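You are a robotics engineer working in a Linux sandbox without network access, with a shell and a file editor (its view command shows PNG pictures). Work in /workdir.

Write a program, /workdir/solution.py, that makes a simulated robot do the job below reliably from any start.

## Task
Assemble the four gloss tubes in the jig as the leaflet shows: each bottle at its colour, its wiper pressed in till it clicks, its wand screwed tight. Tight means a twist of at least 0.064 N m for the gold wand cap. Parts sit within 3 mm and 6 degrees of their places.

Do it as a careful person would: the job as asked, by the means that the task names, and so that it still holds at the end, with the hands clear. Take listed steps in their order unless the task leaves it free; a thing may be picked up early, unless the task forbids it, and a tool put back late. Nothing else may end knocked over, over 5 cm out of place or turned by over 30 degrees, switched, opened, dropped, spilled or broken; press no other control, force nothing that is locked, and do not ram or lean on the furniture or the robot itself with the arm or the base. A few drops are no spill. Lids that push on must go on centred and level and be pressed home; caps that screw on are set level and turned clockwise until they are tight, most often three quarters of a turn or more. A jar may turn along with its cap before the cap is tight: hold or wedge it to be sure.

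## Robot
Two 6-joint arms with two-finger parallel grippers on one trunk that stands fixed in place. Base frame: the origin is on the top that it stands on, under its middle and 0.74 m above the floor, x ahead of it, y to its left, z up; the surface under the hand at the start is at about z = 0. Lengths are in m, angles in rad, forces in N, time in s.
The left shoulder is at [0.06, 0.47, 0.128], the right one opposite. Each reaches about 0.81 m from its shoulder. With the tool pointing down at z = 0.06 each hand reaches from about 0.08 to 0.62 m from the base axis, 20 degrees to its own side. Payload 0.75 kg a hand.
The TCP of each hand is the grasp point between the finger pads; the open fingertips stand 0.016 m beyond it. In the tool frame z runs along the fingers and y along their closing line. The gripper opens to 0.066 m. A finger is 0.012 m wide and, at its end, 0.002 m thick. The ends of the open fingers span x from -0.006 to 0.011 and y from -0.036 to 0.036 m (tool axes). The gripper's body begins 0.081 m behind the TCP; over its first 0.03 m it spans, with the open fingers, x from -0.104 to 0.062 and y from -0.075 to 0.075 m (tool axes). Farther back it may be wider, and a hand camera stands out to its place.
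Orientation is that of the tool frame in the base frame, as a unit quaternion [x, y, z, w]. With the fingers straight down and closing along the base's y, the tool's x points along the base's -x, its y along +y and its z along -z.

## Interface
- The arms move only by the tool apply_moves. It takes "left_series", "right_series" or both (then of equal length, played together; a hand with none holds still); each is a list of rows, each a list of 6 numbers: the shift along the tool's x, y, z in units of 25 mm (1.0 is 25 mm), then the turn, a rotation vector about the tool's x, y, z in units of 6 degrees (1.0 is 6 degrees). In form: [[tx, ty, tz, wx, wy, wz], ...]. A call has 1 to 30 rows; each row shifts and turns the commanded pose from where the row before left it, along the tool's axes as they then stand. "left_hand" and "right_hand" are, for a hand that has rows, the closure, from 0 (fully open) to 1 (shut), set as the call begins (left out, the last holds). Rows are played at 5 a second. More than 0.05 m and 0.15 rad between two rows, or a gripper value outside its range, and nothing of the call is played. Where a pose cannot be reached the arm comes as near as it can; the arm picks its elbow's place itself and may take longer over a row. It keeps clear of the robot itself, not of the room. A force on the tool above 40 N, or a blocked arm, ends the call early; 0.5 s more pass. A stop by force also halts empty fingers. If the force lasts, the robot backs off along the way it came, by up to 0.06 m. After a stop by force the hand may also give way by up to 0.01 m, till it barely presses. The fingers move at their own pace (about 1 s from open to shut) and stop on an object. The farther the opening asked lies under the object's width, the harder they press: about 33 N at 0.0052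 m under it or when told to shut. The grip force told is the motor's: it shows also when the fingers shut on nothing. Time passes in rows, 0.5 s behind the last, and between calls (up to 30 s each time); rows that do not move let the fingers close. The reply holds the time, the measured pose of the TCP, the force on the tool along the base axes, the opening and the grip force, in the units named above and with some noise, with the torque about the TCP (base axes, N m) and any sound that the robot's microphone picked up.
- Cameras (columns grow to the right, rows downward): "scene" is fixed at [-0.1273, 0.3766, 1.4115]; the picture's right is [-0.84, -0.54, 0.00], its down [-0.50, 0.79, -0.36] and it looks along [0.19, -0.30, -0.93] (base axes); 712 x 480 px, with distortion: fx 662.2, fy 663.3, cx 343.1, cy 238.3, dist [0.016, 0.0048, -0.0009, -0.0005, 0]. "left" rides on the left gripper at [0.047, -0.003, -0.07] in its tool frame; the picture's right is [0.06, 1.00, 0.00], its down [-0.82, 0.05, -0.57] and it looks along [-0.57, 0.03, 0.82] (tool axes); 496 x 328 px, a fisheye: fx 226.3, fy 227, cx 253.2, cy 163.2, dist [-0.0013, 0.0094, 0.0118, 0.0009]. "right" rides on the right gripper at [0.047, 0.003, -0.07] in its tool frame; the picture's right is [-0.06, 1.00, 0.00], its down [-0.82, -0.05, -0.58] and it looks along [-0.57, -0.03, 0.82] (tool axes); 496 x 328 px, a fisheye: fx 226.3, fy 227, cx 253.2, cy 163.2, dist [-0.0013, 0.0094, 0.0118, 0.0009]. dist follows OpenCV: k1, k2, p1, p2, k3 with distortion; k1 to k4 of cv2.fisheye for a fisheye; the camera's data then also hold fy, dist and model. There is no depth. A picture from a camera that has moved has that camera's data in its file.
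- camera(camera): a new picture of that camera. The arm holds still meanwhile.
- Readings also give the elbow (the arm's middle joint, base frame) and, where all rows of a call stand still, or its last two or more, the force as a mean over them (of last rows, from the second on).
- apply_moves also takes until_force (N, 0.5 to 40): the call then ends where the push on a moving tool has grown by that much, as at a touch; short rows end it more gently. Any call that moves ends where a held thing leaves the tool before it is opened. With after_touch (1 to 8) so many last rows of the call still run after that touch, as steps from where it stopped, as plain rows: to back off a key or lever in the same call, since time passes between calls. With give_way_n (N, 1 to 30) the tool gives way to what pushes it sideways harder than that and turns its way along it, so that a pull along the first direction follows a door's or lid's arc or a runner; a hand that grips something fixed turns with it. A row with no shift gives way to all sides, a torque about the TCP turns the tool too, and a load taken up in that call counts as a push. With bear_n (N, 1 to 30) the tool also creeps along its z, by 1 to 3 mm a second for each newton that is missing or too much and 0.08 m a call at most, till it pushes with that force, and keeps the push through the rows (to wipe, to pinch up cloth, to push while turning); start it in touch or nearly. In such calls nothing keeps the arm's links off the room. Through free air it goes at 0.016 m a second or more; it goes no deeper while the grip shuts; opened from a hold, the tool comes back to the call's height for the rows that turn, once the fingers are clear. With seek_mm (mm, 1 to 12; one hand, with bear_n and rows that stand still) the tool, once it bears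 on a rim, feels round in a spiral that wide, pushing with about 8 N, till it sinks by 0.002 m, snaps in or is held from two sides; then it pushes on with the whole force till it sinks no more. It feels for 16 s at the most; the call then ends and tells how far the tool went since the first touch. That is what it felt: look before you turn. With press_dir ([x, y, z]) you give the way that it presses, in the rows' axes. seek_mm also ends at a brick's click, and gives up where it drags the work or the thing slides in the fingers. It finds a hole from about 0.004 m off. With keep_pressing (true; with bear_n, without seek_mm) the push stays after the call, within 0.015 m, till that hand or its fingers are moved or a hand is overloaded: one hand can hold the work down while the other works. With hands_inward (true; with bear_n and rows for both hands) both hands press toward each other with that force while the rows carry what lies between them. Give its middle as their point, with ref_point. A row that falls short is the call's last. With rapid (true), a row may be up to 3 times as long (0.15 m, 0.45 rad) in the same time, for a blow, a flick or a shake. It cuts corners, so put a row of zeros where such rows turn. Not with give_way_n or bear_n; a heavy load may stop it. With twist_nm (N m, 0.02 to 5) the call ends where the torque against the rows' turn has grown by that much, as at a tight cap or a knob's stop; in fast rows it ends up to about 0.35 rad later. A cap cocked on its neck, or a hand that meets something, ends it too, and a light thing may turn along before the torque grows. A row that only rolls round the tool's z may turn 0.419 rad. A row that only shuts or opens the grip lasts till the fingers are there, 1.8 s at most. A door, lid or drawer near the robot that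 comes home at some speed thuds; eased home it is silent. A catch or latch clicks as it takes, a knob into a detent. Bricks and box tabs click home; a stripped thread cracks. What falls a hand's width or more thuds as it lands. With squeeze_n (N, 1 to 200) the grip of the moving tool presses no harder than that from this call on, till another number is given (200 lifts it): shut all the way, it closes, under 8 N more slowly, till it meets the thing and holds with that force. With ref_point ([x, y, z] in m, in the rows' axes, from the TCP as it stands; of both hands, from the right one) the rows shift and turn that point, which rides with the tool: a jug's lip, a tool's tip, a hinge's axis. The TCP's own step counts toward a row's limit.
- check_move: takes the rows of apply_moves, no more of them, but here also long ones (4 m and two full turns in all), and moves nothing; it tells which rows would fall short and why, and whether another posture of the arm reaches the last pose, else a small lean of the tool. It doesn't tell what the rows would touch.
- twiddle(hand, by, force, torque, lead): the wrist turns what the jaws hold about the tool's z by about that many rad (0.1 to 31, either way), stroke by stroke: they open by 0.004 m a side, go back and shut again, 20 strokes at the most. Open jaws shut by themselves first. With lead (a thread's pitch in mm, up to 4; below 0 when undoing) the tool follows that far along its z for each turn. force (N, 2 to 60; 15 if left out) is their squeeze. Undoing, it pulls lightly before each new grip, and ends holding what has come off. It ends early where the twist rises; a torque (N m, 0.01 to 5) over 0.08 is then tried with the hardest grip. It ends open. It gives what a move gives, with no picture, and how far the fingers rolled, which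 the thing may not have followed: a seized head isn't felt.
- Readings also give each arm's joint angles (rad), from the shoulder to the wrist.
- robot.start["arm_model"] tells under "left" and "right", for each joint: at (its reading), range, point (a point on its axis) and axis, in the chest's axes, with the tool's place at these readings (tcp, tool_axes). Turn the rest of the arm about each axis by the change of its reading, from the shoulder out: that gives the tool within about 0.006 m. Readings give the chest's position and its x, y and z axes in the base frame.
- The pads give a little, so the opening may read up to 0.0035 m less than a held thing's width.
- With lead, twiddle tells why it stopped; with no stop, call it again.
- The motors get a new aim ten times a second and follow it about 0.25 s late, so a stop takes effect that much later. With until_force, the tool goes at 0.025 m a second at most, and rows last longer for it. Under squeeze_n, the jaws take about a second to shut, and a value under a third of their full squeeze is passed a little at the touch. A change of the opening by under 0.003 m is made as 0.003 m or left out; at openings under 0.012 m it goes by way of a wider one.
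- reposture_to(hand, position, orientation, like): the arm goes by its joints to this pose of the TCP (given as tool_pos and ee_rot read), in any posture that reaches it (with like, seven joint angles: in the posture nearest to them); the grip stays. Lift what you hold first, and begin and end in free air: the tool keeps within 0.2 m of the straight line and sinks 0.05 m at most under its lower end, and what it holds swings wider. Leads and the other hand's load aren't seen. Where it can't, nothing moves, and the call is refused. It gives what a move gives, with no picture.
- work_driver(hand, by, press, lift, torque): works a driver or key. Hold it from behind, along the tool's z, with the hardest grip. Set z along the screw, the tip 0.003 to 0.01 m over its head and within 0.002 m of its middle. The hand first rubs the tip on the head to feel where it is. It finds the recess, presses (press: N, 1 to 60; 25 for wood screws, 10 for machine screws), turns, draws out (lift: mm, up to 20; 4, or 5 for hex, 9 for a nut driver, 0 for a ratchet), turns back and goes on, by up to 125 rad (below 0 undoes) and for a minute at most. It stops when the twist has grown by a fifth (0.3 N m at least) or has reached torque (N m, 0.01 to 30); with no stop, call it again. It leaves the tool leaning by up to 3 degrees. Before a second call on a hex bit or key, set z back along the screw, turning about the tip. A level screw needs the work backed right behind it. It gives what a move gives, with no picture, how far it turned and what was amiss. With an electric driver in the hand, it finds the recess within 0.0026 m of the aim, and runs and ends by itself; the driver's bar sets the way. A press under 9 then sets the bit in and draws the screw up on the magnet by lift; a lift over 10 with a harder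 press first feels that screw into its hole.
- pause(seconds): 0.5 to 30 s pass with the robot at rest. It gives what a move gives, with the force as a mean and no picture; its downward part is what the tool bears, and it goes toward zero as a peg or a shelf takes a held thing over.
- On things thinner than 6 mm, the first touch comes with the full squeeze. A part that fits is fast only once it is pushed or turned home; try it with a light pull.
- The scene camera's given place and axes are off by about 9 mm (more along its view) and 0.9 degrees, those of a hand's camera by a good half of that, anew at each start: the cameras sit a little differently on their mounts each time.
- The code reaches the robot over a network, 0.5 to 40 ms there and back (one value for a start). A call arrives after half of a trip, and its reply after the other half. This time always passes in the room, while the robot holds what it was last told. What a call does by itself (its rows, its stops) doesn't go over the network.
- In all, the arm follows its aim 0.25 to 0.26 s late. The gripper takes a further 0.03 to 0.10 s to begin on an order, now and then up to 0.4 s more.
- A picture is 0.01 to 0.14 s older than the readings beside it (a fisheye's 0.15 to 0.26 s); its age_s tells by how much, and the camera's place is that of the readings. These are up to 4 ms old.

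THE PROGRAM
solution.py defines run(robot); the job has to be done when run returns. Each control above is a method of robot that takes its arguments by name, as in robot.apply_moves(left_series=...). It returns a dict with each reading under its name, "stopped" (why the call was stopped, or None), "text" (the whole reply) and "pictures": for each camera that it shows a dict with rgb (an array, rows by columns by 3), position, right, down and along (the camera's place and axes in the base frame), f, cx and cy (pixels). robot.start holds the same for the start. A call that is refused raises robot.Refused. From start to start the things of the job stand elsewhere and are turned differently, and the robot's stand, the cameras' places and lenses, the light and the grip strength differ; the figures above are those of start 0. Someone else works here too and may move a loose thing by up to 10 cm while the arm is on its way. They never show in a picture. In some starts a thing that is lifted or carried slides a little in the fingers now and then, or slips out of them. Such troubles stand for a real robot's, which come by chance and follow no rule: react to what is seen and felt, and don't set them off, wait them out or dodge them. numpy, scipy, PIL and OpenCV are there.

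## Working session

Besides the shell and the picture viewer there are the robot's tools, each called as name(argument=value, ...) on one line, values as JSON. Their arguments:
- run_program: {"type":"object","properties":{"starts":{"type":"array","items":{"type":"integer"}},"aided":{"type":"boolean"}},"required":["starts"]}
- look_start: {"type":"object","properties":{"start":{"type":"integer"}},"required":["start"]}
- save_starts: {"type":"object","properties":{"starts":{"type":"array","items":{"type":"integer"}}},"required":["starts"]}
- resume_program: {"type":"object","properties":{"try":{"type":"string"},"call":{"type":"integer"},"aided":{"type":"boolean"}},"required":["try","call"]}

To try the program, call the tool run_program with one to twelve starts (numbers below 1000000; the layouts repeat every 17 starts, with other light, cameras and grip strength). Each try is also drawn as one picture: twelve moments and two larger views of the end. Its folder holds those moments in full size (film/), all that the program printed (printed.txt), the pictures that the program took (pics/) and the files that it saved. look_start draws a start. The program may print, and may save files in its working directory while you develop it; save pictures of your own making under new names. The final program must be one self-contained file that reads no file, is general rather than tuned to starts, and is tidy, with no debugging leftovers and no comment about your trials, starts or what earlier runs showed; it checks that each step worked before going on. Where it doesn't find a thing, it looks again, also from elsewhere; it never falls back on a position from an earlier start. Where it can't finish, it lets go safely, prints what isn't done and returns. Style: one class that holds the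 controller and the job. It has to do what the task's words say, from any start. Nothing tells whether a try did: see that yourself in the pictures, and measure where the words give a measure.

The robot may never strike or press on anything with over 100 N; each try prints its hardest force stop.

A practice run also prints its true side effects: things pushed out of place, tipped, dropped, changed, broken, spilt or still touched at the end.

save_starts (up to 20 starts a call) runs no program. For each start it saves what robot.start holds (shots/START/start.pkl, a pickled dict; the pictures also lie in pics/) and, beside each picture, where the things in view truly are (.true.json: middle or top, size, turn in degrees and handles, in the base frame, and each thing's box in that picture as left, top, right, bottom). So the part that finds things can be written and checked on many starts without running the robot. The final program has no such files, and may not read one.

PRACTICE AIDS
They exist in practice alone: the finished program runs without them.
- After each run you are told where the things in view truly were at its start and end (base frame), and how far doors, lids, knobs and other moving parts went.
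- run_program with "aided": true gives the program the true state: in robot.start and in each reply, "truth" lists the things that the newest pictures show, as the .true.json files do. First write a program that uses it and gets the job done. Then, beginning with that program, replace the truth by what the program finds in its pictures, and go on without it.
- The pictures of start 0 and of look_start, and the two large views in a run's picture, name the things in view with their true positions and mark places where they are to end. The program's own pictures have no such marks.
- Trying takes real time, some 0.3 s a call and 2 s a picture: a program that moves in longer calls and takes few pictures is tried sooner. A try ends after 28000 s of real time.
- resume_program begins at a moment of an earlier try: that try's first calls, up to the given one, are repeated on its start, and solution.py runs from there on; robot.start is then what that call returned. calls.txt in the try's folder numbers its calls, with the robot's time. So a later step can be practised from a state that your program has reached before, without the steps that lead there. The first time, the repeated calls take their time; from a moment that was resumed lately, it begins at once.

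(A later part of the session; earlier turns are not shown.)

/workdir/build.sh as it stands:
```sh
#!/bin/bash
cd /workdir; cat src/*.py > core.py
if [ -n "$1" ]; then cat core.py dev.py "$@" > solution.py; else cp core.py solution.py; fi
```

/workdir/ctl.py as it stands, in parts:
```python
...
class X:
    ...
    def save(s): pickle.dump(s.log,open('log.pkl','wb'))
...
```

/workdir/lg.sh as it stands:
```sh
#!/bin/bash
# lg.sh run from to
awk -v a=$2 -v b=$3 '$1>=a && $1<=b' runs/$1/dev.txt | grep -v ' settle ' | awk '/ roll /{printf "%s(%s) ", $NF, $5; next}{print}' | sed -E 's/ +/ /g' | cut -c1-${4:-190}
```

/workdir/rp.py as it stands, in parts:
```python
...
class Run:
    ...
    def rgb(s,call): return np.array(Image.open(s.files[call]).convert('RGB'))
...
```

```bash
cd /workdir; ./build.sh; for s in 44 45 46 47 48 49 50 52 54 59; do echo "=== $s"; grep -E "FAULTS|DROP|SHALLOW|JIG MOVED|!! advance|force" runs/017_start$s/dev.txt | cut -c1-200; done
```

```text
=== 44
   0    0    0  FAULTS {'bottle': (0, 0.0450153240994462), 'wiper': (2, 0.05666816110590267), 'wand': (1, 0.6501562868040349)}
 108  184  130    DROP purple [372.6 295.7 149.6]
 110  187  130    !! advance the left arm was stopped on its way shares 
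 182  276  147    !! advance the purple bottle is not where it was shares 
 249  368  190    !! advance no purple bottle is in sight shares 
 422  594  253    !! advance no purple bottle is in sight shares 
 480  702  267    !! advance the purple bottle is not where it was shares 
 546  788  311    !! advance no purple bottle is in sight shares 
 596  874  344    !! advance no purple bottle is in sight shares 
 676 1002  376    DROP wiper [ 206.4 -315.1  102.7]
 678 1005  376    !! advance the right arm was stopped on its way shares 
 828 1239  462    DROP wand [ 446.2 -172.4  198.2]
 830 1242  462    !! advance the right arm was stopped on its way shares 
=== 45
   0    0    0  FAULTS {'bottle': (2, 0.9725238225971699), 'wand': (2, 0.9661938937526384)}
 177  274  149    DROP red [117.4 168.9 226.6]
 179  277  149    !! advance the left arm was stopped on its way shares 
 531  785  316    !! advance the wand is not where it was shares 
 598  912  361    DROP wand [124.9   6.8 256. ]
 600  914  361    !! advance the right arm was stopped on its way shares 
=== 46
   0    0    0  FAULTS {'bottle': (1, 0.9808279898118802), 'wiper': (3, 0.7423004324462054), 'wand': (3, 0.9586266058413129), 'shallow': (3, 0.928880463024851)}
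 108  185  130    !! advance the purple bottle is not where it was shares 
 170  257  146    DROP orange [142.8  68.4 147.7]
 172  260  146    !! advance the left arm was stopped on its way shares 
 412  558  233    DROP wiper [ 292.7 -112.2  145.8]
 414  560  233    !! advance the right arm was stopped on its way shares 
 431  618  302    !! advance the wiper is not where it was shares 
 499  762  410    SHALLOW 0.928880463024851
 741 1179  620        DROP wand [ 172.2 -239.7  115.1]
 743 1181  620    !! advance the right arm was stopped on its way shares 
=== 47
   0    0    0  FAULTS {'bottle': (0, 0.6146327881811251), 'wiper': (3, 0.7946284381746613), 'wand': (2, 0.7205876900900151), 'shallow': (2, 0.13631284014451706), 'jig': (1, 0.5773043557236054)}
 113  186  121    DROP purple [285.4 209.2 197.9]
 115  188  121    !! advance the left arm was stopped on its way shares 
 224  313  137    !! advance the purple bottle doesn't go in shares 
 283  394  152    JIG MOVED 0.5773043557236054
 286  400  157    !! advance the jig is not where it was shares 
 464  652  230    SHALLOW 0.13631284014451706
 490  689  240    DROP wiper [186.2 -66.9 143.1]
 492  692  240    !! advance the right arm was stopped on its way shares 
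 687 1040  383        DROP wand [260.  -21.7 204.9]
 689 1042  383    !! advance the right arm was stopped on its way shares 
=== 48
   0    0    0  FAULTS {'bottle': (2, 0.20798015054094576), 'wiper': (3, 0.6885367700258327), 'wand': (2, 0.0763482022083849)}
 176  263  143    DROP red [193.5 356.2 152.3]
 178  266  143    !! advance the left arm was stopped on its way shares 
 248  364  169        # stopped in row 3 (left hand): the force on the tool passed its limit at 41 N (the readings are from after the stop); the commanded pose is now the measured one ['stopped in row
 248  364  169    !! advance the fingers met something beside the red bottle shares 
 464  670  261    DROP wiper [ 157.9 -171.9  604.9]
 466  673  261    !! advance the right arm was stopped on its way shares 
 538  809  326    !! advance the wiper is not where it was shares 
 645 1044  461    !! advance the wiper is not where it was shares 
 723 1212  556    !! advance the wiper is not where it was shares 
 740 1268  601    !! advance the wiper is not where it was shares 
 756 1327  649    !! advance the wiper is not where it was shares 
 848 1520  750    !! advance the wiper is not where it was shares 
 985 1750  844    !! advance the wand is not where it was shares 
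1012 1796  865        DROP wand [ 372.6 -179.2   95.6]
1014 1799  865    !! advance the right arm was stopped on its way shares 
=== 49
   0    0    0  FAULTS {'wiper': (0, 0.23755330177388523), 'wand': (3, 0.10784291070075536), 'shallow': (0, 0.3584493733528681)}
 259  356  161    DROP wiper [ 148.7 -171.6  104.9]
 261  360  161    !! advance the right arm was stopped on its way shares 
 298  417  184    SHALLOW 0.3584493733528681
 589  882  403        DROP wand [ 242.7 -186.9  128.4]
 591  884  403    !! advance the right arm was stopped on its way shares 
 607  933  441    !! advance the wand is not where it was shares 
 686 1075  489    !! advance a straight move is out of reach shares 
=== 50
   0    0    0  FAULTS {'bottle': (1, 0.5160847868638054), 'wiper': (0, 0.6856860692390103), 'wand': (0, 0.6618853681840043)}
 153  231  132    DROP orange [150.8 125.7 172.1]
 155  234  132    !! advance the left arm was stopped on its way shares 
 337  459  181    DROP wiper [ 266.9 -140.6  114.5]
 339  462  181    !! advance the right arm was stopped on its way shares 
 562  793  296    DROP wand [345.8 131.3 180.7]
 564  795  296    !! advance the left arm was stopped on its way shares 
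=== 52
   0    0    0  FAULTS {'wiper': (1, 0.1459750454078922), 'wand': (3, 0.7306815473892915), 'shallow': (0, 0.9678414029429164)}
 260  362  176    SHALLOW 0.9678414029429164
 280  393  186    DROP wiper [ 166.  -189.4  105.7]
 282  396  187    !! advance the right arm was stopped on its way shares 
 402  566  244    !! advance the pink tube's wiper has caught in the neck shares 
 675  989  388        DROP wand [ 254.5 -170.7  111.8]
 677  991  388    !! advance the right arm was stopped on its way shares 
=== 54
   0    0    0  FAULTS {'bottle': (1, 0.8416691152566632), 'wiper': (2, 0.26411337348486763), 'wand': (2, 0.11443162484949532)}
 141  221  134    DROP orange [280.2 212.9 170.7]
 143  224  134    !! advance the left arm was stopped on its way shares 
 350  487  208    DROP wiper [ 143.7 -325.2  180.9]
 352  490  208    !! advance the right arm was stopped on its way shares 
 416  602  298    !! advance the wiper is not where it was shares 
 443  663  371    !! advance the wiper is not where it was shares 
 463  716  444    !! advance the wiper is not where it was shares 
 502  798  524    !! advance the wiper is not where it was shares 
 682 1037  597    !! advance the wand is not where it was shares 
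 723 1117  637    !! advance the wand has slid in the fingers shares 
 829 1305  710    DROP wand [ 350.3 -295.   219.1]
 831 1307  710    !! advance the right arm was stopped on its way shares 
=== 59
   0    0    0  FAULTS {'wiper': (2, 0.44420016120166994), 'wand': (2, 0.9540349155914689), 'shallow': (3, 0.9535557319688992)}
 330  456  193    DROP wiper [ 196.  -217.6  126.8]
 332  459  193    !! advance the right arm was stopped on its way shares 
 399  568  234    SHALLOW 0.9535557319688992
 410  579  237    !! advance the pink tube's wiper has caught in the neck shares 
 632  921  356        DROP wand [ 213.4 -238.2  129.5]
 634  924  356    !! advance the right arm was stopped on its way shares 
```

```bash
cd /workdir; cat rp.py; cat dev.py; ls runs/017_start44
```

```text
"offline: rebuild the job at a snapshot of a run"
import pickle,glob,numpy as np,cv2,util,copy
from PIL import Image
from core import *
from vz import draw
np.set_printoptions(precision=2,suppress=True,linewidth=200)
class Dummy:
    class Refused(Exception): pass
class Run:
    def __init__(s,name):
        s.dir=glob.glob('/workdir/runs/%s'%name)[0]; s.log=pickle.load(open(s.dir+'/log.pkl','rb')); s.snaps=pickle.load(open(s.dir+'/snaps.pkl','rb'))
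        F=sorted((f for f in glob.glob(s.dir+'/pics/*.png') if '/000_' not in f),key=lambda f:int(f.split('/')[-1].split('_')[0])); C=[i for i,e in enumerate(s.log) if e[0]=='camera']
        assert len(F)==len(C),(len(F),len(C)); s.files=dict(zip(C,F))
    def rgb(s,call): return np.array(Image.open(s.files[call]).convert('RGB'))
    def view(s,job,v):
        v=Record(**vars(v)); v.lens={**v.lens,'rgb':s.rgb(v.lens['call'])}; job.develop(v); return v
    def truth(s,call): return s.log[call][2].get('truth')
    def job(s,st,views=False):
        r=Dummy(); r.start=s.log[0][2]; job=GlossTubeJob(r); st=copy.deepcopy(st); job.reading=st['reading']
        th=lambda d:Record(**d,pieces=SHAPES[d['kind']])
        for h,a in st['arms'].items(): job.arms[h]=Record(**{**a,'held':th(a['held']) if a['held'] else None})
        job.things=[th(t) for t in st['things']]; job.jig=job.things[0]
        for c,k in st['stages'].items(): job.set_stage(c,k)
        job.fixtures=FIXTURES+(UNSEEN if st.get('unseen',not st.get('fixtures')) else [wall(st['fixtures']*1e3-150)] if st.get('fixtures') else []); job.clutter=st.get('clutter',job.clutter).astype(float); job.tries=st['tries']; job.hints=st['hints']
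        job.views=[s.view(job,v) for v in st['views']] if views else []
        return job
    def at(s,call,name,views=False,k=0):
        c,n,st,args=[x for x in s.snaps if x[0]==call and x[1]==name][k]; job=s.job(st,views)
        return job,[s.view(job,a) if hasattr(a,'lens') else job.things[a[1]] if isinstance(a,tuple) and a and isinstance(a[0],str) else a for a in args]
    def calls(s,name): return [x[0] for x in s.snaps if x[1]==name]
def zoom(v,things,point,r=70,z=3):
    u=np.round(project(v,np.asarray(point,float))).astype(int).clip(0,[495,327]); im=np.pad(draw(v,things,z),((r*z,)*2,(r*z,)*2,(0,0))); return im[u[1]*z:(u[1]+2*r)*z,u[0]*z:(u[0]+2*r)*z]


# ---- development harness (not part of the final program)
import pickle, time, traceback, copy, functools
class Recorder:
    def __init__(s,robot):
        s._r=robot; s.start=robot.start; s.Refused=robot.Refused; s.log=[('start',{},s.slim(robot.start),None)]; s.truth=robot.start.get('truth'); s.job=None
        s.snaps=[]; s.t=0; s.depth=0; s.fits=[]; s.t0=time.process_time()
    def slim(s,r):
        r=dict(r); r['pictures']={k:{a:b for a,b in p.items() if a!='rgb'} for k,p in (r.get('pictures') or {}).items()}; return r
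    def __getattr__(s,name):
        def call(**kw):
            try: r=getattr(s._r,name)(**kw)
            except s.Refused as e: s.note('# REFUSED',name,str(e)[:200]); raise
            if r.get('truth'): s.truth=r['truth']
            s.log.append((name,kw,s.slim(r),None)); s.t=r.get('t',s.t)
            for p in (r.get('pictures') or {}).values(): p['call']=len(s.log)-1
            if name!='camera':
                extra=[l for l in r['text'].split('\n') if not l.startswith(('t:','left_','right_','chest','stops so')) and 'allow a turn' not in l]
                if r.get('stopped') or extra: s.note('#',r['stopped'],extra)
            return r
        return call
    def note(s,*a):
        with open('dev.txt','a') as f: print('%4d %4.0f %4.0f'%(len(s.log)-1,s.t,time.process_time()-s.t0),'  '*s.depth,*a,file=f)
import numpy as np
def small_view(v): return Record(hand=v.hand,joints=v.joints,opening=v.opening,lens={a:b for a,b in v.lens.items() if a!='rgb'})
def state_of(job):
    def thing(t): return {k:v for k,v in vars(t).items() if k!='pieces'}
    return copy.deepcopy(dict(arms={h:{**vars(a),'held':thing(a.held) if a.held else None} for h,a in job.arms.items()},things=[thing(t) for t in job.things],
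        stages=job.stages,fixtures=job.fixtures[-1].middle[0] if len(job.fixtures)==len(FIXTURES)+1 else None,clutter=job.clutter.astype('f2'),views=[small_view(v) for v in job.views],tries=job.tries,hints=job.hints,clicks=job.clicks,
        reading={k:v for k,v in job.reading.items() if k not in('pictures','truth','arm_model')}))
CENTRE={'wiper':.00625,'wand':-.0125,'jig':.017,'rack':.034,'board':.008,'leaflet':.133}
def versus(rec,kind,T):
    "estimate minus truth, mm"
    c=spot(T,[0,0,CENTRE.get(kind,.0365)]); key={'wand':'wand cap','wiper':'wiper','rack':'rack','jig':'jig','board':'board','leaflet':'leaflet'}.get(kind,kind+' gloss')
    L=[t for t in rec.truth or [] if key in t['name']]
    if not L: return 'at %s'%(c*1e3)
    t=min(L,key=lambda t:norm(t['centre']-c)); s='err %s tilt %.0f/%.0f'%((c-t['centre'])*1e3,np.degrees(np.arccos(np.clip(T[2,2],-1,1))),t['tilt'])
    if kind in COLOURS or kind in FURNITURE: s+=' yaw %.1f'%((np.degrees(np.arctan2(T[1,0],T[0,0]))-t['yaw']+45)%90-45)
    return s
def instrument(job,rec):
    g=globals(); plain=g['fit']
    def fit_(*a,**k): r=plain(*a,**k); rec.fits.append(r); return r
    g['fit']=fit_
    def show(a):
        if isinstance(a,str): return a
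        if isinstance(a,Record) and hasattr(a,'kind'): return '%s@%s'%(a.kind,None if a.pose is None else np.round(middle(a.kind,a.pose)*1e3))
        if isinstance(a,Record) and hasattr(a,'hold'):
            return '%s a%.0f h%.0f o%.0f lean%.0f side%.0f c%.1f'%(a.hand,np.degrees(np.arccos(-a.hold.tool[2,2])),spot(a.hold.tool,a.hold.point)[2]*1e3,a.hold.opening*1e3,np.degrees(np.arccos(-a.tool[2,2])),np.degrees(np.arcsin(a.tool[2,1])),a.cost)
        return ''
    def wrap(name,after=None,enter=False,snap=False):
        f=getattr(job,name,None)
        if f is None: return
        def w(*a,**k):
            if enter: rec.note(name,*filter(None,map(show,a)))
            if snap:
                rec.snaps.append((len(rec.log)-1,name,state_of(job),[small_view(x) if hasattr(x,'lens') else ('thing',[t is x for t in job.things].index(True)) if any(t is x for t in job.things) else x if isinstance(x,(str,int,float,tuple,np.ndarray)) else None for x in a]))
            n=len(rec.fits); rec.depth+=enter
            try: r=f(*a,**k)
            except Setback as e:
                if enter or after: rec.note('!!',name,e,'shares',np.round([100*x.share for x in rec.fits[n:]][-9:]) if after else '')
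                raise
            finally: rec.depth-=enter
            if after:
                F=rec.fits[n:]; b=max(F,key=lambda x:x.share) if F else None
                rec.note(name,after(r,*a),'sh %.2f/%d last %.2f/%d n%d'%(b.share,b.shown,F[-1].share,F[-1].shown,len(F)) if F else '')
            if not rec.depth or name in('take_stock',): del rec.fits[:]
            return r
        setattr(job,name,w)
    for n in ('advance',): wrap(n,enter=True,snap=True)
    for n in ('prepare','take','put_down','fetch','press','screw','recover','look_everywhere','lower','clear_out'): wrap(n,enter=True)
    H=lambda v:job.arms[v.hand].held
    wrap('calibrate',lambda r,*a:' '.join('%s off %s mount %s'%(h,x.offset*1e3,(x.mount[:3,3]-CAMERA_MOUNT[h][:3,3])*1e3) for h,x in job.arms.items())+' jig '+versus(rec,'jig',job.jig.pose))
    wrap('take_stock',lambda r,*a:'missing %s hints %s'%([t.kind for t in job.things if not t.seen],[(k,c*1e3) for k,c in r]),snap=True)
    wrap('see_again',lambda r,v,t,*a:'%s %s %s'%(t.kind,r,versus(rec,t.kind,t.pose)),snap=True)
    def in_hand(r,v,*a):
        h=H(v); d=h.grip@h.hold.tool; return '%.2f '%r+'%s slid %s %s | %s w%.1f'%(h.kind,(spot(d,h.hold.point)-h.hold.point)*1e3,np.degrees(rotvec(d[:3,:3])),versus(rec,h.kind,v.tool@h.grip),v.opening*1e3)
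    wrap('see_in_hand',in_hand,snap=True)
    wrap('see_tube',lambda r,v,c:'%s %s'%(c,versus(rec,c,r) if job.stages[c] else versus(rec,'jig',job.jig.pose)),snap=True)
    wrap('seated',lambda r,v,c,f,s:'%s %s %s'%(c,s,r),snap=True)
    wrap('cap_is_down',lambda r,v,c:'%s %s'%(c,r),snap=True)
    wrap('see_wiper',lambda r,v,f:'sh %.2f %s'%(r.share,versus(rec,'wiper',r.pose)),snap=True)
    wrap('settle',lambda r,h,T,p=PAD,*a:'%s'%(job.miss(h,T,p)/MM_DEG))
    wrap('fingers',lambda r,h,o:'%.0f -> %.1f'%(o*1e3,job.opening(h)*1e3))
    wrap('roll',lambda r,h,a,*x:'%.2f %s q6 %.2f twist %.2f'%(a,r,job.joints(h)[5],job.twist(h)))
    glide=job.glide
    def glide_(h,T,*a,**k):
        r=glide(h,T,*a,**k)
        if k.get('learn') is False: rec.note('push',r,job.miss(h,T)[:3]*1e3,'F',np.array(job.reading[h+'_ft_force']))
        return r
    job.glide=glide_
def run(robot):
    np.set_printoptions(precision=1,suppress=True,linewidth=250)
    rec=Recorder(robot); job=GlossTubeJob(rec); rec.job=job; instrument(job,rec)
    try: main(job,rec)
    except Exception: rec.note(traceback.format_exc()); raise
    finally:
        rec.snaps.append((len(rec.log)-1,'end',state_of(job),[])); rec.note('end')
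        pickle.dump(rec.log,open('log.pkl','wb')); pickle.dump(rec.snaps,open('snaps.pkl','wb'))
calls.txt
dev.txt
film
film.png
log.pkl
pics
printed.txt
snaps.pkl
solution.py
```

```bash
cd /workdir; ./lg.sh 017_start44 180 720 220; cat runs/017_start44/printed.txt | tail -30
```

```text
 182 276 147 see_tube purple err [ 5.5 1.7 -0.1] tilt 0/180 yaw 0.3 sh 0.63/194 last 0.12/70 n11
 182 276 147 seated purple 1 False sh 0.10/72 last 0.10/72 n1
 182 276 147 !! advance the purple bottle is not where it was shares 
 182 276 147 recover
 183 278 147 advance purple
 187 288 148 see_tube purple err [ 4.5 1.3 -0.2] tilt 0/0 yaw 0.7 sh 0.91/175 last 0.91/175 n10
 187 288 148 seated purple 1 False sh 0.20/101 last 0.20/101 n1
 199 302 158 take_stock missing ['purple'] hints [] sh 0.39/392 last 0.39/392 n101
 199 302 158 fetch purple
 199 302 158 look_everywhere
 249 368 190 take_stock missing ['purple'] hints [] sh 0.49/74 last 0.08/341 n299
 249 368 190 !! fetch no purple bottle is in sight shares 
 249 368 190 !! advance no purple bottle is in sight shares 
 249 368 190 recover
 249 368 190 advance orange
 249 368 190 fetch orange
 249 368 190 take orange@[311. 231. 37.] left a14 h55 o44 lean14 side0 c0.5
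 253 402 192 see_again orange True err [ 3.9 2. -0.3] tilt 0/0 yaw -0.8 sh 0.63/116 last 0.26/112 n27
 258 408 193 see_again orange True err [ 4. 2.1 -0.4] tilt 0/0 yaw -0.2 sh 0.62/115 last 0.44/108 n27
 260 411 193 push True [ 0.7 0.8 -1.5] F [ 1.7 -0.4 3.2]
 264 415 193 fingers 0 -> 23.2 
 268 420 195 see_in_hand 0.75 orange slid [-1.4 0. 0.7] [ 0.5 -0.2 -0.5] | err [5.8 1.3 0. ] tilt 1/1 yaw -0.1 w23.2 sh 0.78/110 last 0.76/109 n64
 268 420 195 see_tube orange err [5.3 0.9 0.4] tilt 0/0 yaw 0.4 sh 0.88/55 last 0.86/54 n10
 272 425 197 see_in_hand 0.70 orange slid [-1.4 0.1 0.7] [ 0.3 0.1 -1.1] | err [ 5.6 1.1 -0.7] tilt 0/0 yaw 0.9 w23.2 sh 0.74/109 last 0.70/109 n64
 272 425 198 see_tube orange err [5.2 1.3 0.4] tilt 0/0 yaw 0.2 sh 0.87/48 last 0.85/48 n10
 272 425 198 lower left
 280 433 198 push True [-0.1 0.1 -2.2] F [ 1.6 -3. 3.5]
 281 434 198 push True [-0. 0.2 -0.1] F [ 0.7 -2.8 2.8]
 282 435 198 push True [-0.1 0.5 0.6] F [ 0.4 -2.6 2.6]
 283 436 198 push True [-0.4 1.2 -1.9] F [ 1.9 -0.9 14.1]
 285 438 198 fingers 44 -> 44.2 
 288 440 199 see_tube orange err [5.5 1.7 0.2] tilt 0/0 yaw 0.2 sh 0.71/193 last 0.56/106 n11
 288 440 199 seated orange 1 True sh 0.57/106 last 0.57/106 n1
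 288 440 199 advance red
 288 440 199 fetch red
 288 440 200 take red@[310. 295. 37.] left a0 h55 o44 lean0 side0 c0.3
 291 445 201 see_again red True err [ 3.8 1.6 -0.5] tilt 0/0 yaw 0.2 sh 0.59/74 last 0.24/64 n27
 295 450 202 see_again red True err [ 3.6 1.7 -0.5] tilt 0/0 yaw 0.1 sh 0.58/91 last 0.15/112 n27
 297 453 202 push True [ 0.3 0.2 -1. ] F [ 1.1 -0.4 3.3]
 299 455 202 fingers 0 -> 23.2 
 303 461 204 see_in_hand 0.76 red slid [-0.2 -0.1 2.4] [0.3 0.1 0.4] | err [ 5.3 1.3 -1.1] tilt 1/1 yaw -0.4 w23.2 sh 0.77/107 last 0.77/107 n64
 303 461 205 see_tube red err [ 5.1 0.8 -0.1] tilt 0/0 yaw 0.4 sh 0.72/242 last 0.72/242 n10
 306 466 207 see_in_hand 0.79 red slid [-0.2 -0.1 2.4] [0.4 0.3 0.5] | err [ 5.2 1.7 -0.4] tilt 0/0 yaw -0.5 w23.2 sh 0.79/107 last 0.78/107 n64
 306 466 208 see_tube red err [5. 1.2 0.2] tilt 0/0 yaw 0.5 sh 0.67/199 last 0.67/199 n10
 306 466 208 lower left
 315 475 208 push True [-0.3 0.4 -2.5] F [ 0.7 -1.1 7.4]
 316 476 208 push True [-0.4 0.4 -8.2] F [ 0.8 -0.2 19.2]
 320 479 208 push True [ 1.4 0.9 -2.8] F [-0.2 -2.1 12.5]
 321 480 208 push True [ 1. 1. -8.6] F [-1.2 0.1 20.4]
 327 485 208 push True [ 0.4 0.6 -4.5] F [ 1.5 -0.9 11.5]
 333 490 208 push True [ 0.7 1.1 -2.9] F [-0.5 -1.6 5.8]
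 334 491 208 push True [-0. 1.8 -0.2] F [ 1.3 -3.3 3.2]
 335 492 208 push True [ 0.2 1.7 -0.8] F [ 1.5 -4.8 2.9]
 336 493 208 push True [ 0.5 1.9 -2.1] F [ 1.5 -4.5 5.9]
 338 495 208 fingers 44 -> 44.2 
 341 497 209 see_tube red err [ 5.2 1.8 -0.3] tilt 1/0 yaw 0.6 sh 0.68/316 last 0.44/84 n11
 341 497 209 seated red 1 True sh 0.44/84 last 0.44/84 n1
 341 497 209 advance pink
 341 497 209 fetch pink
 341 497 210 take pink@[451. 150. 31.] left a0 h55 o34 lean0 side0 c0.2
 344 502 211 see_again pink True err [ 4.8 1.8 -0.6] tilt 0/0 yaw 0.3 sh 0.58/92 last 0.24/90 n27
 347 506 212 see_again pink True err [ 5. 1.8 -0.7] tilt 0/0 yaw 0.1 sh 0.52/101 last 0.31/128 n27
 351 510 212 push True [ 0.7 -0.4 0.2] F [ 1.5 -1.2 2.6]
 353 512 212 fingers 0 -> 23.2 
 357 516 214 see_in_hand 0.60 pink slid [ 0.5 -0. 1.5] [-0.9 0.1 0.4] | err [ 4.7 1.2 -2.6] tilt 1/1 yaw 0.1 w23.2 sh 0.61/107 last 0.61/107 n64
 357 516 215 see_tube pink err [5.3 1.3 0.2] tilt 1/0 yaw 0.6 sh 0.73/338 last 0.72/338 n10
 361 522 217 see_in_hand 0.63 pink slid [ 0.5 -0. 1.4] [-0.9 0.1 0.2] | err [ 4. 1. -2.2] tilt 0/0 yaw 0.6 w23.2 sh 0.65/107 last 0.65/107 n64
 361 522 218 see_tube pink err [ 4.9 1.1 -0.2] tilt 1/0 yaw 0.5 sh 0.73/300 last 0.73/300 n10
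 361 522 218 lower left
 365 528 218 push True [ 0.3 -0.4 -0.2] F [ 1.2 -0.8 2.1]
 366 529 218 push True [ 0.3 -0.6 0.2] F [ 1.9 -2.2 3.3]
 367 530 218 push True [ 0.3 -0.3 -0.5] F [ 1.7 -2.4 2.6]
 368 531 218 push True [-0.1 -0.1 -1.9] F [0.3 0.1 8.8]
 370 533 218 fingers 34 -> 34.3 
 373 536 219 see_tube pink err [ 5.2 1.4 -0.6] tilt 1/0 yaw 0.5 sh 0.67/417 last 0.44/82 n11
 373 536 219 seated pink 1 True sh 0.43/84 last 0.43/84 n1
 373 536 219 advance purple
 373 536 219 fetch purple
 373 536 219 look_everywhere
 422 594 253 take_stock missing ['purple'] hints [] sh 0.49/364 last 0.28/147 n301
 422 594 253 !! fetch no purple bottle is in sight shares 
 422 594 253 !! advance no purple bottle is in sight shares 
 422 594 253 recover
 422 594 253 advance purple
 422 594 253 fetch purple
 422 594 253 look_everywhere
 472 683 265 take_stock missing [] hints [] sh 0.37/467 last 0.21/473 n13
 472 683 266 take purple@[336. -59. 46.] right a28 h55 o44 lean62 side0 c2.6
 475 697 267 see_again purple True err [ 8.8 2. -1.1] tilt 90/180 yaw -27.9 sh 0.36/31 last 0.04/29 n9
 476 699 267 fingers 34 -> 34.0 
 480 702 267 see_again purple False err [ 8.8 2. -1.1] tilt 90/180 yaw -27.9 sh 0.27/127 last 0.18/97 n9
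 480 702 267 !! take the purple bottle is not where it was shares 
 480 702 267 !! fetch the purple bottle is not where it was shares 
 480 702 267 !! advance the purple bottle is not where it was shares 
 480 702 267 recover
 481 704 267 advance purple
 484 708 269 see_tube purple err [4.9 0.9 0.1] tilt 0/0 yaw 0.5 sh 0.89/63 last 0.88/61 n10
 484 708 269 seated purple 1 False sh 0.16/91 last 0.16/91 n1
 496 723 279 take_stock missing ['purple'] hints [] sh 0.38/284 last 0.36/289 n113
 496 723 279 fetch purple
 496 723 279 look_everywhere
 546 788 311 take_stock missing ['purple'] hints [] sh 0.50/169 last 0.09/419 n301
 546 788 311 !! fetch no purple bottle is in sight shares 
 546 788 311 !! advance no purple bottle is in sight shares 
 546 788 311 recover
 546 788 311 advance purple
 546 788 311 fetch purple
 546 788 311 look_everywhere
 596 874 344 take_stock missing ['purple'] hints [] sh 0.44/513 last 0.23/133 n300
 596 874 344 !! fetch no purple bottle is in sight shares 
 596 874 344 !! advance no purple bottle is in sight shares 
 596 874 344 recover
 596 874 344 advance orange
 596 874 344 fetch wiper
 596 874 350 take wiper@[ 242. -181. 6.] right a0 h12 o32 lean0 side0 c0.8
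 599 906 351 see_again wiper True err [ 6.1 -0. 0.2] tilt 0/0 sh 0.92/54 last 0.17/58 n9
 599 906 351 see_again wiper True err [ 6.9 -0.4 0.2] tilt 0/0 sh 0.90/44 last 0.90/44 n1
 603 911 352 see_again wiper True err [ 6.4 0.5 -0.4] tilt 0/0 sh 0.69/60 last 0.68/60 n9
 605 913 352 push True [-1.8 -1. -1.5] F [0.3 1.2 3.1]
 608 916 352 fingers 0 -> 14.0 
 612 922 353 see_in_hand 0.00 wiper slid [-0.2 0. -1. ] [0. 0. 0.] | err [ 4. 1.4 -0.3] tilt 0/3 w13.9 
 612 922 354 see_tube orange err [ 5.4 1.2 -0.2] tilt 0/0 yaw 0.7 sh 0.62/375 last 0.46/89 n11
 617 927 354 see_in_hand 0.00 wiper slid [-0.2 0. -1. ] [0. 0. 0.] | err [ 4. 1.6 -0.2] tilt 1/2 w13.9 
 617 927 355 see_tube orange err [ 5.3 0.9 -0.6] tilt 0/0 yaw 0.6 sh 0.65/251 last 0.46/68 n11
 617 927 355 lower right
 621 932 355 push True [ 0.3 -1.3 -0.6] F [ 5.9 11. 1. ]
 622 932 355 push True [ 0.3 -2. -4.6] F [6.8 9.8 4.9]
 624 934 355 fingers 32 -> 31.9 
 627 936 357 see_tube orange err [ 5.1 1.3 -0.5] tilt 0/0 yaw 0.4 sh 0.70/323 last 0.60/98 n11
 627 936 358 see_wiper sh 0.91 err [ 5. 1.4 -0.8] tilt 0/0 sh 0.91/50 last 0.25/58 n49
 627 936 358 advance red
 627 936 358 fetch wiper
 627 936 363 take wiper@[ 217. -225. 6.] right a15 h12 o32 lean15 side-0 c1.0
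 630 947 363 see_again wiper True err [7.3 0. 0.2] tilt 0/0 sh 0.91/48 last 0.91/48 n9
 635 952 365 see_again wiper True err [ 7.1 0. -0.2] tilt 0/0 sh 0.72/48 last 0.68/48 n9
 637 955 365 push True [-0.4 -0.9 -1.6] F [-0.3 1.2 3.3]
 640 958 365 fingers 0 -> 14.7 
 644 963 365 see_in_hand 0.00 wiper slid [ 1.1 0. -0.6] [0. 0. 0.] | err [ 5.2 0.8 -0.1] tilt 0/0 w14.7 
 644 963 366 see_tube red err [ 4.7 1.6 -0.8] tilt 0/0 yaw 0.5 sh 0.72/218 last 0.49/30 n11
 649 969 366 see_in_hand 0.00 wiper slid [ 1.1 0. -0.6] [0. 0. 0.] | err [ 4.8 1.2 -0.6] tilt 1/1 w14.7 
 649 969 367 see_tube red err [ 4.3 1.2 -0.5] tilt 0/0 yaw 0.5 sh 0.71/202 last 0.48/16 n11
 649 969 367 lower right
 657 976 367 push True [ 0.3 -0.2 -1. ] F [1.2 2.6 3. ]
 658 976 367 push True [-0.7 -1.2 -3.5] F [ 2.9 2.8 10.6]
 660 978 367 fingers 32 -> 31.9 
 663 980 369 see_tube red err [ 4.7 1. -0. ] tilt 0/0 yaw -0.5 sh 0.75/289 last 0.68/88 n11
 663 980 370 see_wiper sh 0.85 err [ 4.7 0.9 -0.3] tilt 1/0 sh 0.85/48 last 0.30/68 n49
 663 980 370 advance pink
 663 980 370 fetch wiper
 663 980 374 take wiper@[ 213. -320. 6.] right a30 h12 o32 lean30 side0 c1.4
 666 991 374 see_again wiper True err [8.2 0.7 0.3] tilt 0/0 sh 0.91/48 last 0.91/48 n9
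 666 991 374 see_again wiper True err [ 8.5 -0.4 0.2] tilt 0/0 sh 0.83/24 last 0.83/24 n1
 669 995 376 see_again wiper True err [ 7.9 0.8 -0.1] tilt 0/0 sh 0.51/48 last 0.51/48 n9
 671 997 376 push True [ 1. 1. -0.9] F [-1.2 1.8 2.9]
 675 1001 376 fingers 0 -> 14.4 
 676 1002 376 DROP wiper [ 206.4 -315.1 102.7]
 677 1004 376 # None ['heard: thud']
 678 1005 376 fingers 0 -> 0.0 
 678 1005 376 !! advance the right arm was stopped on its way shares 
 678 1005 376 recover
 679 1006 376 advance pink
 691 1019 404 take_stock missing ['purple'] hints [('purple', array([330. , -67.7, 65. ]))] sh 0.83/55 last 0.17/201 n388
 691 1019 404 fetch wiper
 691 1019 408 take wiper@[ 200. -357. 6.] right a30 h12 o32 lean30 side0 c1.6
 694 1052 408 see_again wiper True err [ 8.2 -0.6 0.2] tilt 0/0 sh 0.91/48 last 0.36/48 n9
 694 1052 408 see_again wiper True err [ 7.8 -0.1 0.2] tilt 0/0 sh 0.92/54 last 0.92/54 n1
 695 1054 409 fingers 25 -> 26.7 
 698 1057 409 see_again wiper True err [ 8.4 -0.3 -0.2] tilt 0/0 sh 0.66/48 last 0.62/48 n9
 700 1059 409 push True [-0.6 -1. 0.4] F [0.9 1.2 3.3]
 702 1061 409 fingers 0 -> 14.6 
 706 1068 410 see_in_hand 0.00 wiper slid [1.6 0. 0.2] [0. 0. 0.] | err [4.9 1. 0.1] tilt 1/2 w14.6 
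 706 1068 411 see_tube pink err [ 3.9 0.6 -0.4] tilt 0/0 yaw 0.5 sh 0.72/62 last 0.33/22 n11
 711 1074 411 see_in_hand 0.00 wiper slid [1.6 0. 0.2] [0. 0. 0.] | err [ 4.5 1.2 -0.2] tilt 1/1 w14.6 
 711 1074 412 see_tube pink err [ 4. 0.6 -0.2] tilt 0/0 yaw 0.4 sh 0.81/54 last 0.46/16 n11
 711 1074 412 lower right
 720 1082 412 push True [-1.2 0.7 0.1] F [-0.8 -3.1 3. ]
Setback: the left arm was stopped on its way
Setback: the purple bottle is not where it was
Setback: no purple bottle is in sight
Setback: no purple bottle is in sight
Setback: the purple bottle is not where it was
Setback: no purple bottle is in sight
Setback: no purple bottle is in sight
Setback: the right arm was stopped on its way
Setback: the right arm was stopped on its way
The purple tube is not finished: its bottle is not in the jig.
The orange tube is finished.
The red tube is finished.
The pink tube is finished.
```

```bash
cd /workdir; ./lg.sh 017_start44 95 183 220; cat > a1.py <<'E'
from rp import *
R=Run('017_start44')
C=[c for c in R.files if 110<c<190]; print(C)
ims=[R.rgb(c) for c in C[:12]]
while len(ims)%3: ims.append(0*ims[0])
Image.fromarray(np.vstack([np.hstack(ims[i:i+3]) for i in range(0,len(ims),3)])).save('viz/a.png')
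E
OMP_NUM_THREADS=1 python a1.py
```

```text
 97 172 129 see_again purple True err [ 2.9 1.2 -0.4] tilt 0/0 yaw 4.1 sh 0.60/116 last 0.28/110 n27
 101 176 130 see_again purple True err [ 2.8 1.3 -0.4] tilt 0/0 yaw 2.0 sh 0.58/115 last 0.44/107 n27
 103 180 130 push True [-1.9 -0.8 -1.4] F [ 0.2 -0.7 3.1]
 107 183 130 fingers 0 -> 23.2 
 108 184 130 DROP purple [372.6 295.7 149.6]
 110 187 130 fingers 0 -> 0.0 
 110 187 130 !! advance the left arm was stopped on its way shares 
 110 187 130 recover
 110 187 130 advance purple
 122 203 134 take_stock missing [] hints [] sh 0.38/168 last 0.35/174 n9
 122 203 134 fetch purple
 122 203 136 take purple@[369. 348. 12.] left a80 h20 o36 lean10 side0 c4.6
 125 210 136 see_again purple True err [ 3.7 -4.1 -8.1] tilt 90/110 yaw -12.6 sh 0.56/49 last 0.11/49 n9
 129 214 137 see_again purple True err [ 4.1 -8.9 -8.2] tilt 90/110 yaw -33.8 sh 0.47/55 last 0.37/58 n9
 133 218 137 push True [-0.8 1.6 -1.9] F [1.8 0.3 2.8]
 137 222 137 fingers 0 -> 23.2 
 138 223 137 put_down left
 141 227 139 see_in_hand 0.42 purple slid [-1.6 -0.3 -5.8] [-0.8 20.7 0.2] | err [-0.3 -8.2 3.7] tilt 69/110 yaw 0.3 w23.2 sh 0.42/94 last 0.42/94 n64
 145 234 139 push True [ 0.7 0.8 -4.8] F [-4.9 0.8 17.6]
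 147 236 139 fingers 36 -> 36.3 
 148 237 139 fetch purple
 148 237 140 take purple@[203. 165. 12.] left a45 h51 o34 lean45 side0 c2.7
 151 240 140 see_again purple True err [-1.3 -9.7 0.2] tilt 90/90 yaw 25.7 sh 0.86/44 last 0.74/48 n9
 152 242 141 fingers 44 -> 44.2 
 155 245 141 see_again purple True err [-0.4 -8.3 -0. ] tilt 89/90 yaw 10.9 sh 0.52/128 last 0.50/128 n9
 159 249 141 push True [-0.2 0.9 -0.9] F [ 0.6 -1.2 2.3]
 161 251 141 fingers 0 -> 23.2 
 165 258 143 see_in_hand 0.26 purple slid [0.3 0. 1. ] [0. 0. 0.] | err [6.7 1.4 9.9] tilt 0/179 yaw 0.8 w23.2 sh 0.26/65 last 0.10/68 n63
 165 258 144 see_tube purple err [5.2 1.4 0. ] tilt 0/0 yaw 0.3 sh 0.88/69 last 0.88/69 n10
 168 263 145 see_in_hand 0.30 purple slid [0.3 0. 1. ] [0. 0. 0.] | err [ 5.9 0.3 10.8] tilt 0/179 yaw 1.2 w23.2 sh 0.30/68 last 0.07/68 n63
 168 263 146 see_tube purple err [5.2 1.3 0.6] tilt 0/0 yaw 0.3 sh 0.79/34 last 0.79/34 n10
 168 263 146 lower left
 175 271 146 push True [-0.4 0.2 -1.3] F [ 1.5 -3.5 4. ]
 176 272 146 push True [-0.8 0.4 -0.5] F [ 1.1 -2.1 2.3]
 177 272 146 push True [-0.6 0.8 -6.1] F [-0.6 2.7 9.1]
 179 274 146 fingers 44 -> 44.2 
 182 276 147 see_tube purple err [ 5.5 1.7 -0.1] tilt 0/180 yaw 0.3 sh 0.63/194 last 0.12/70 n11
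 182 276 147 seated purple 1 False sh 0.10/72 last 0.10/72 n1
 182 276 147 !! advance the purple bottle is not where it was shares 
 182 276 147 recover
 183 278 147 advance purple
[113, 116, 119, 122, 125, 129, 141, 151, 155, 165, 168, 182, 187]
```

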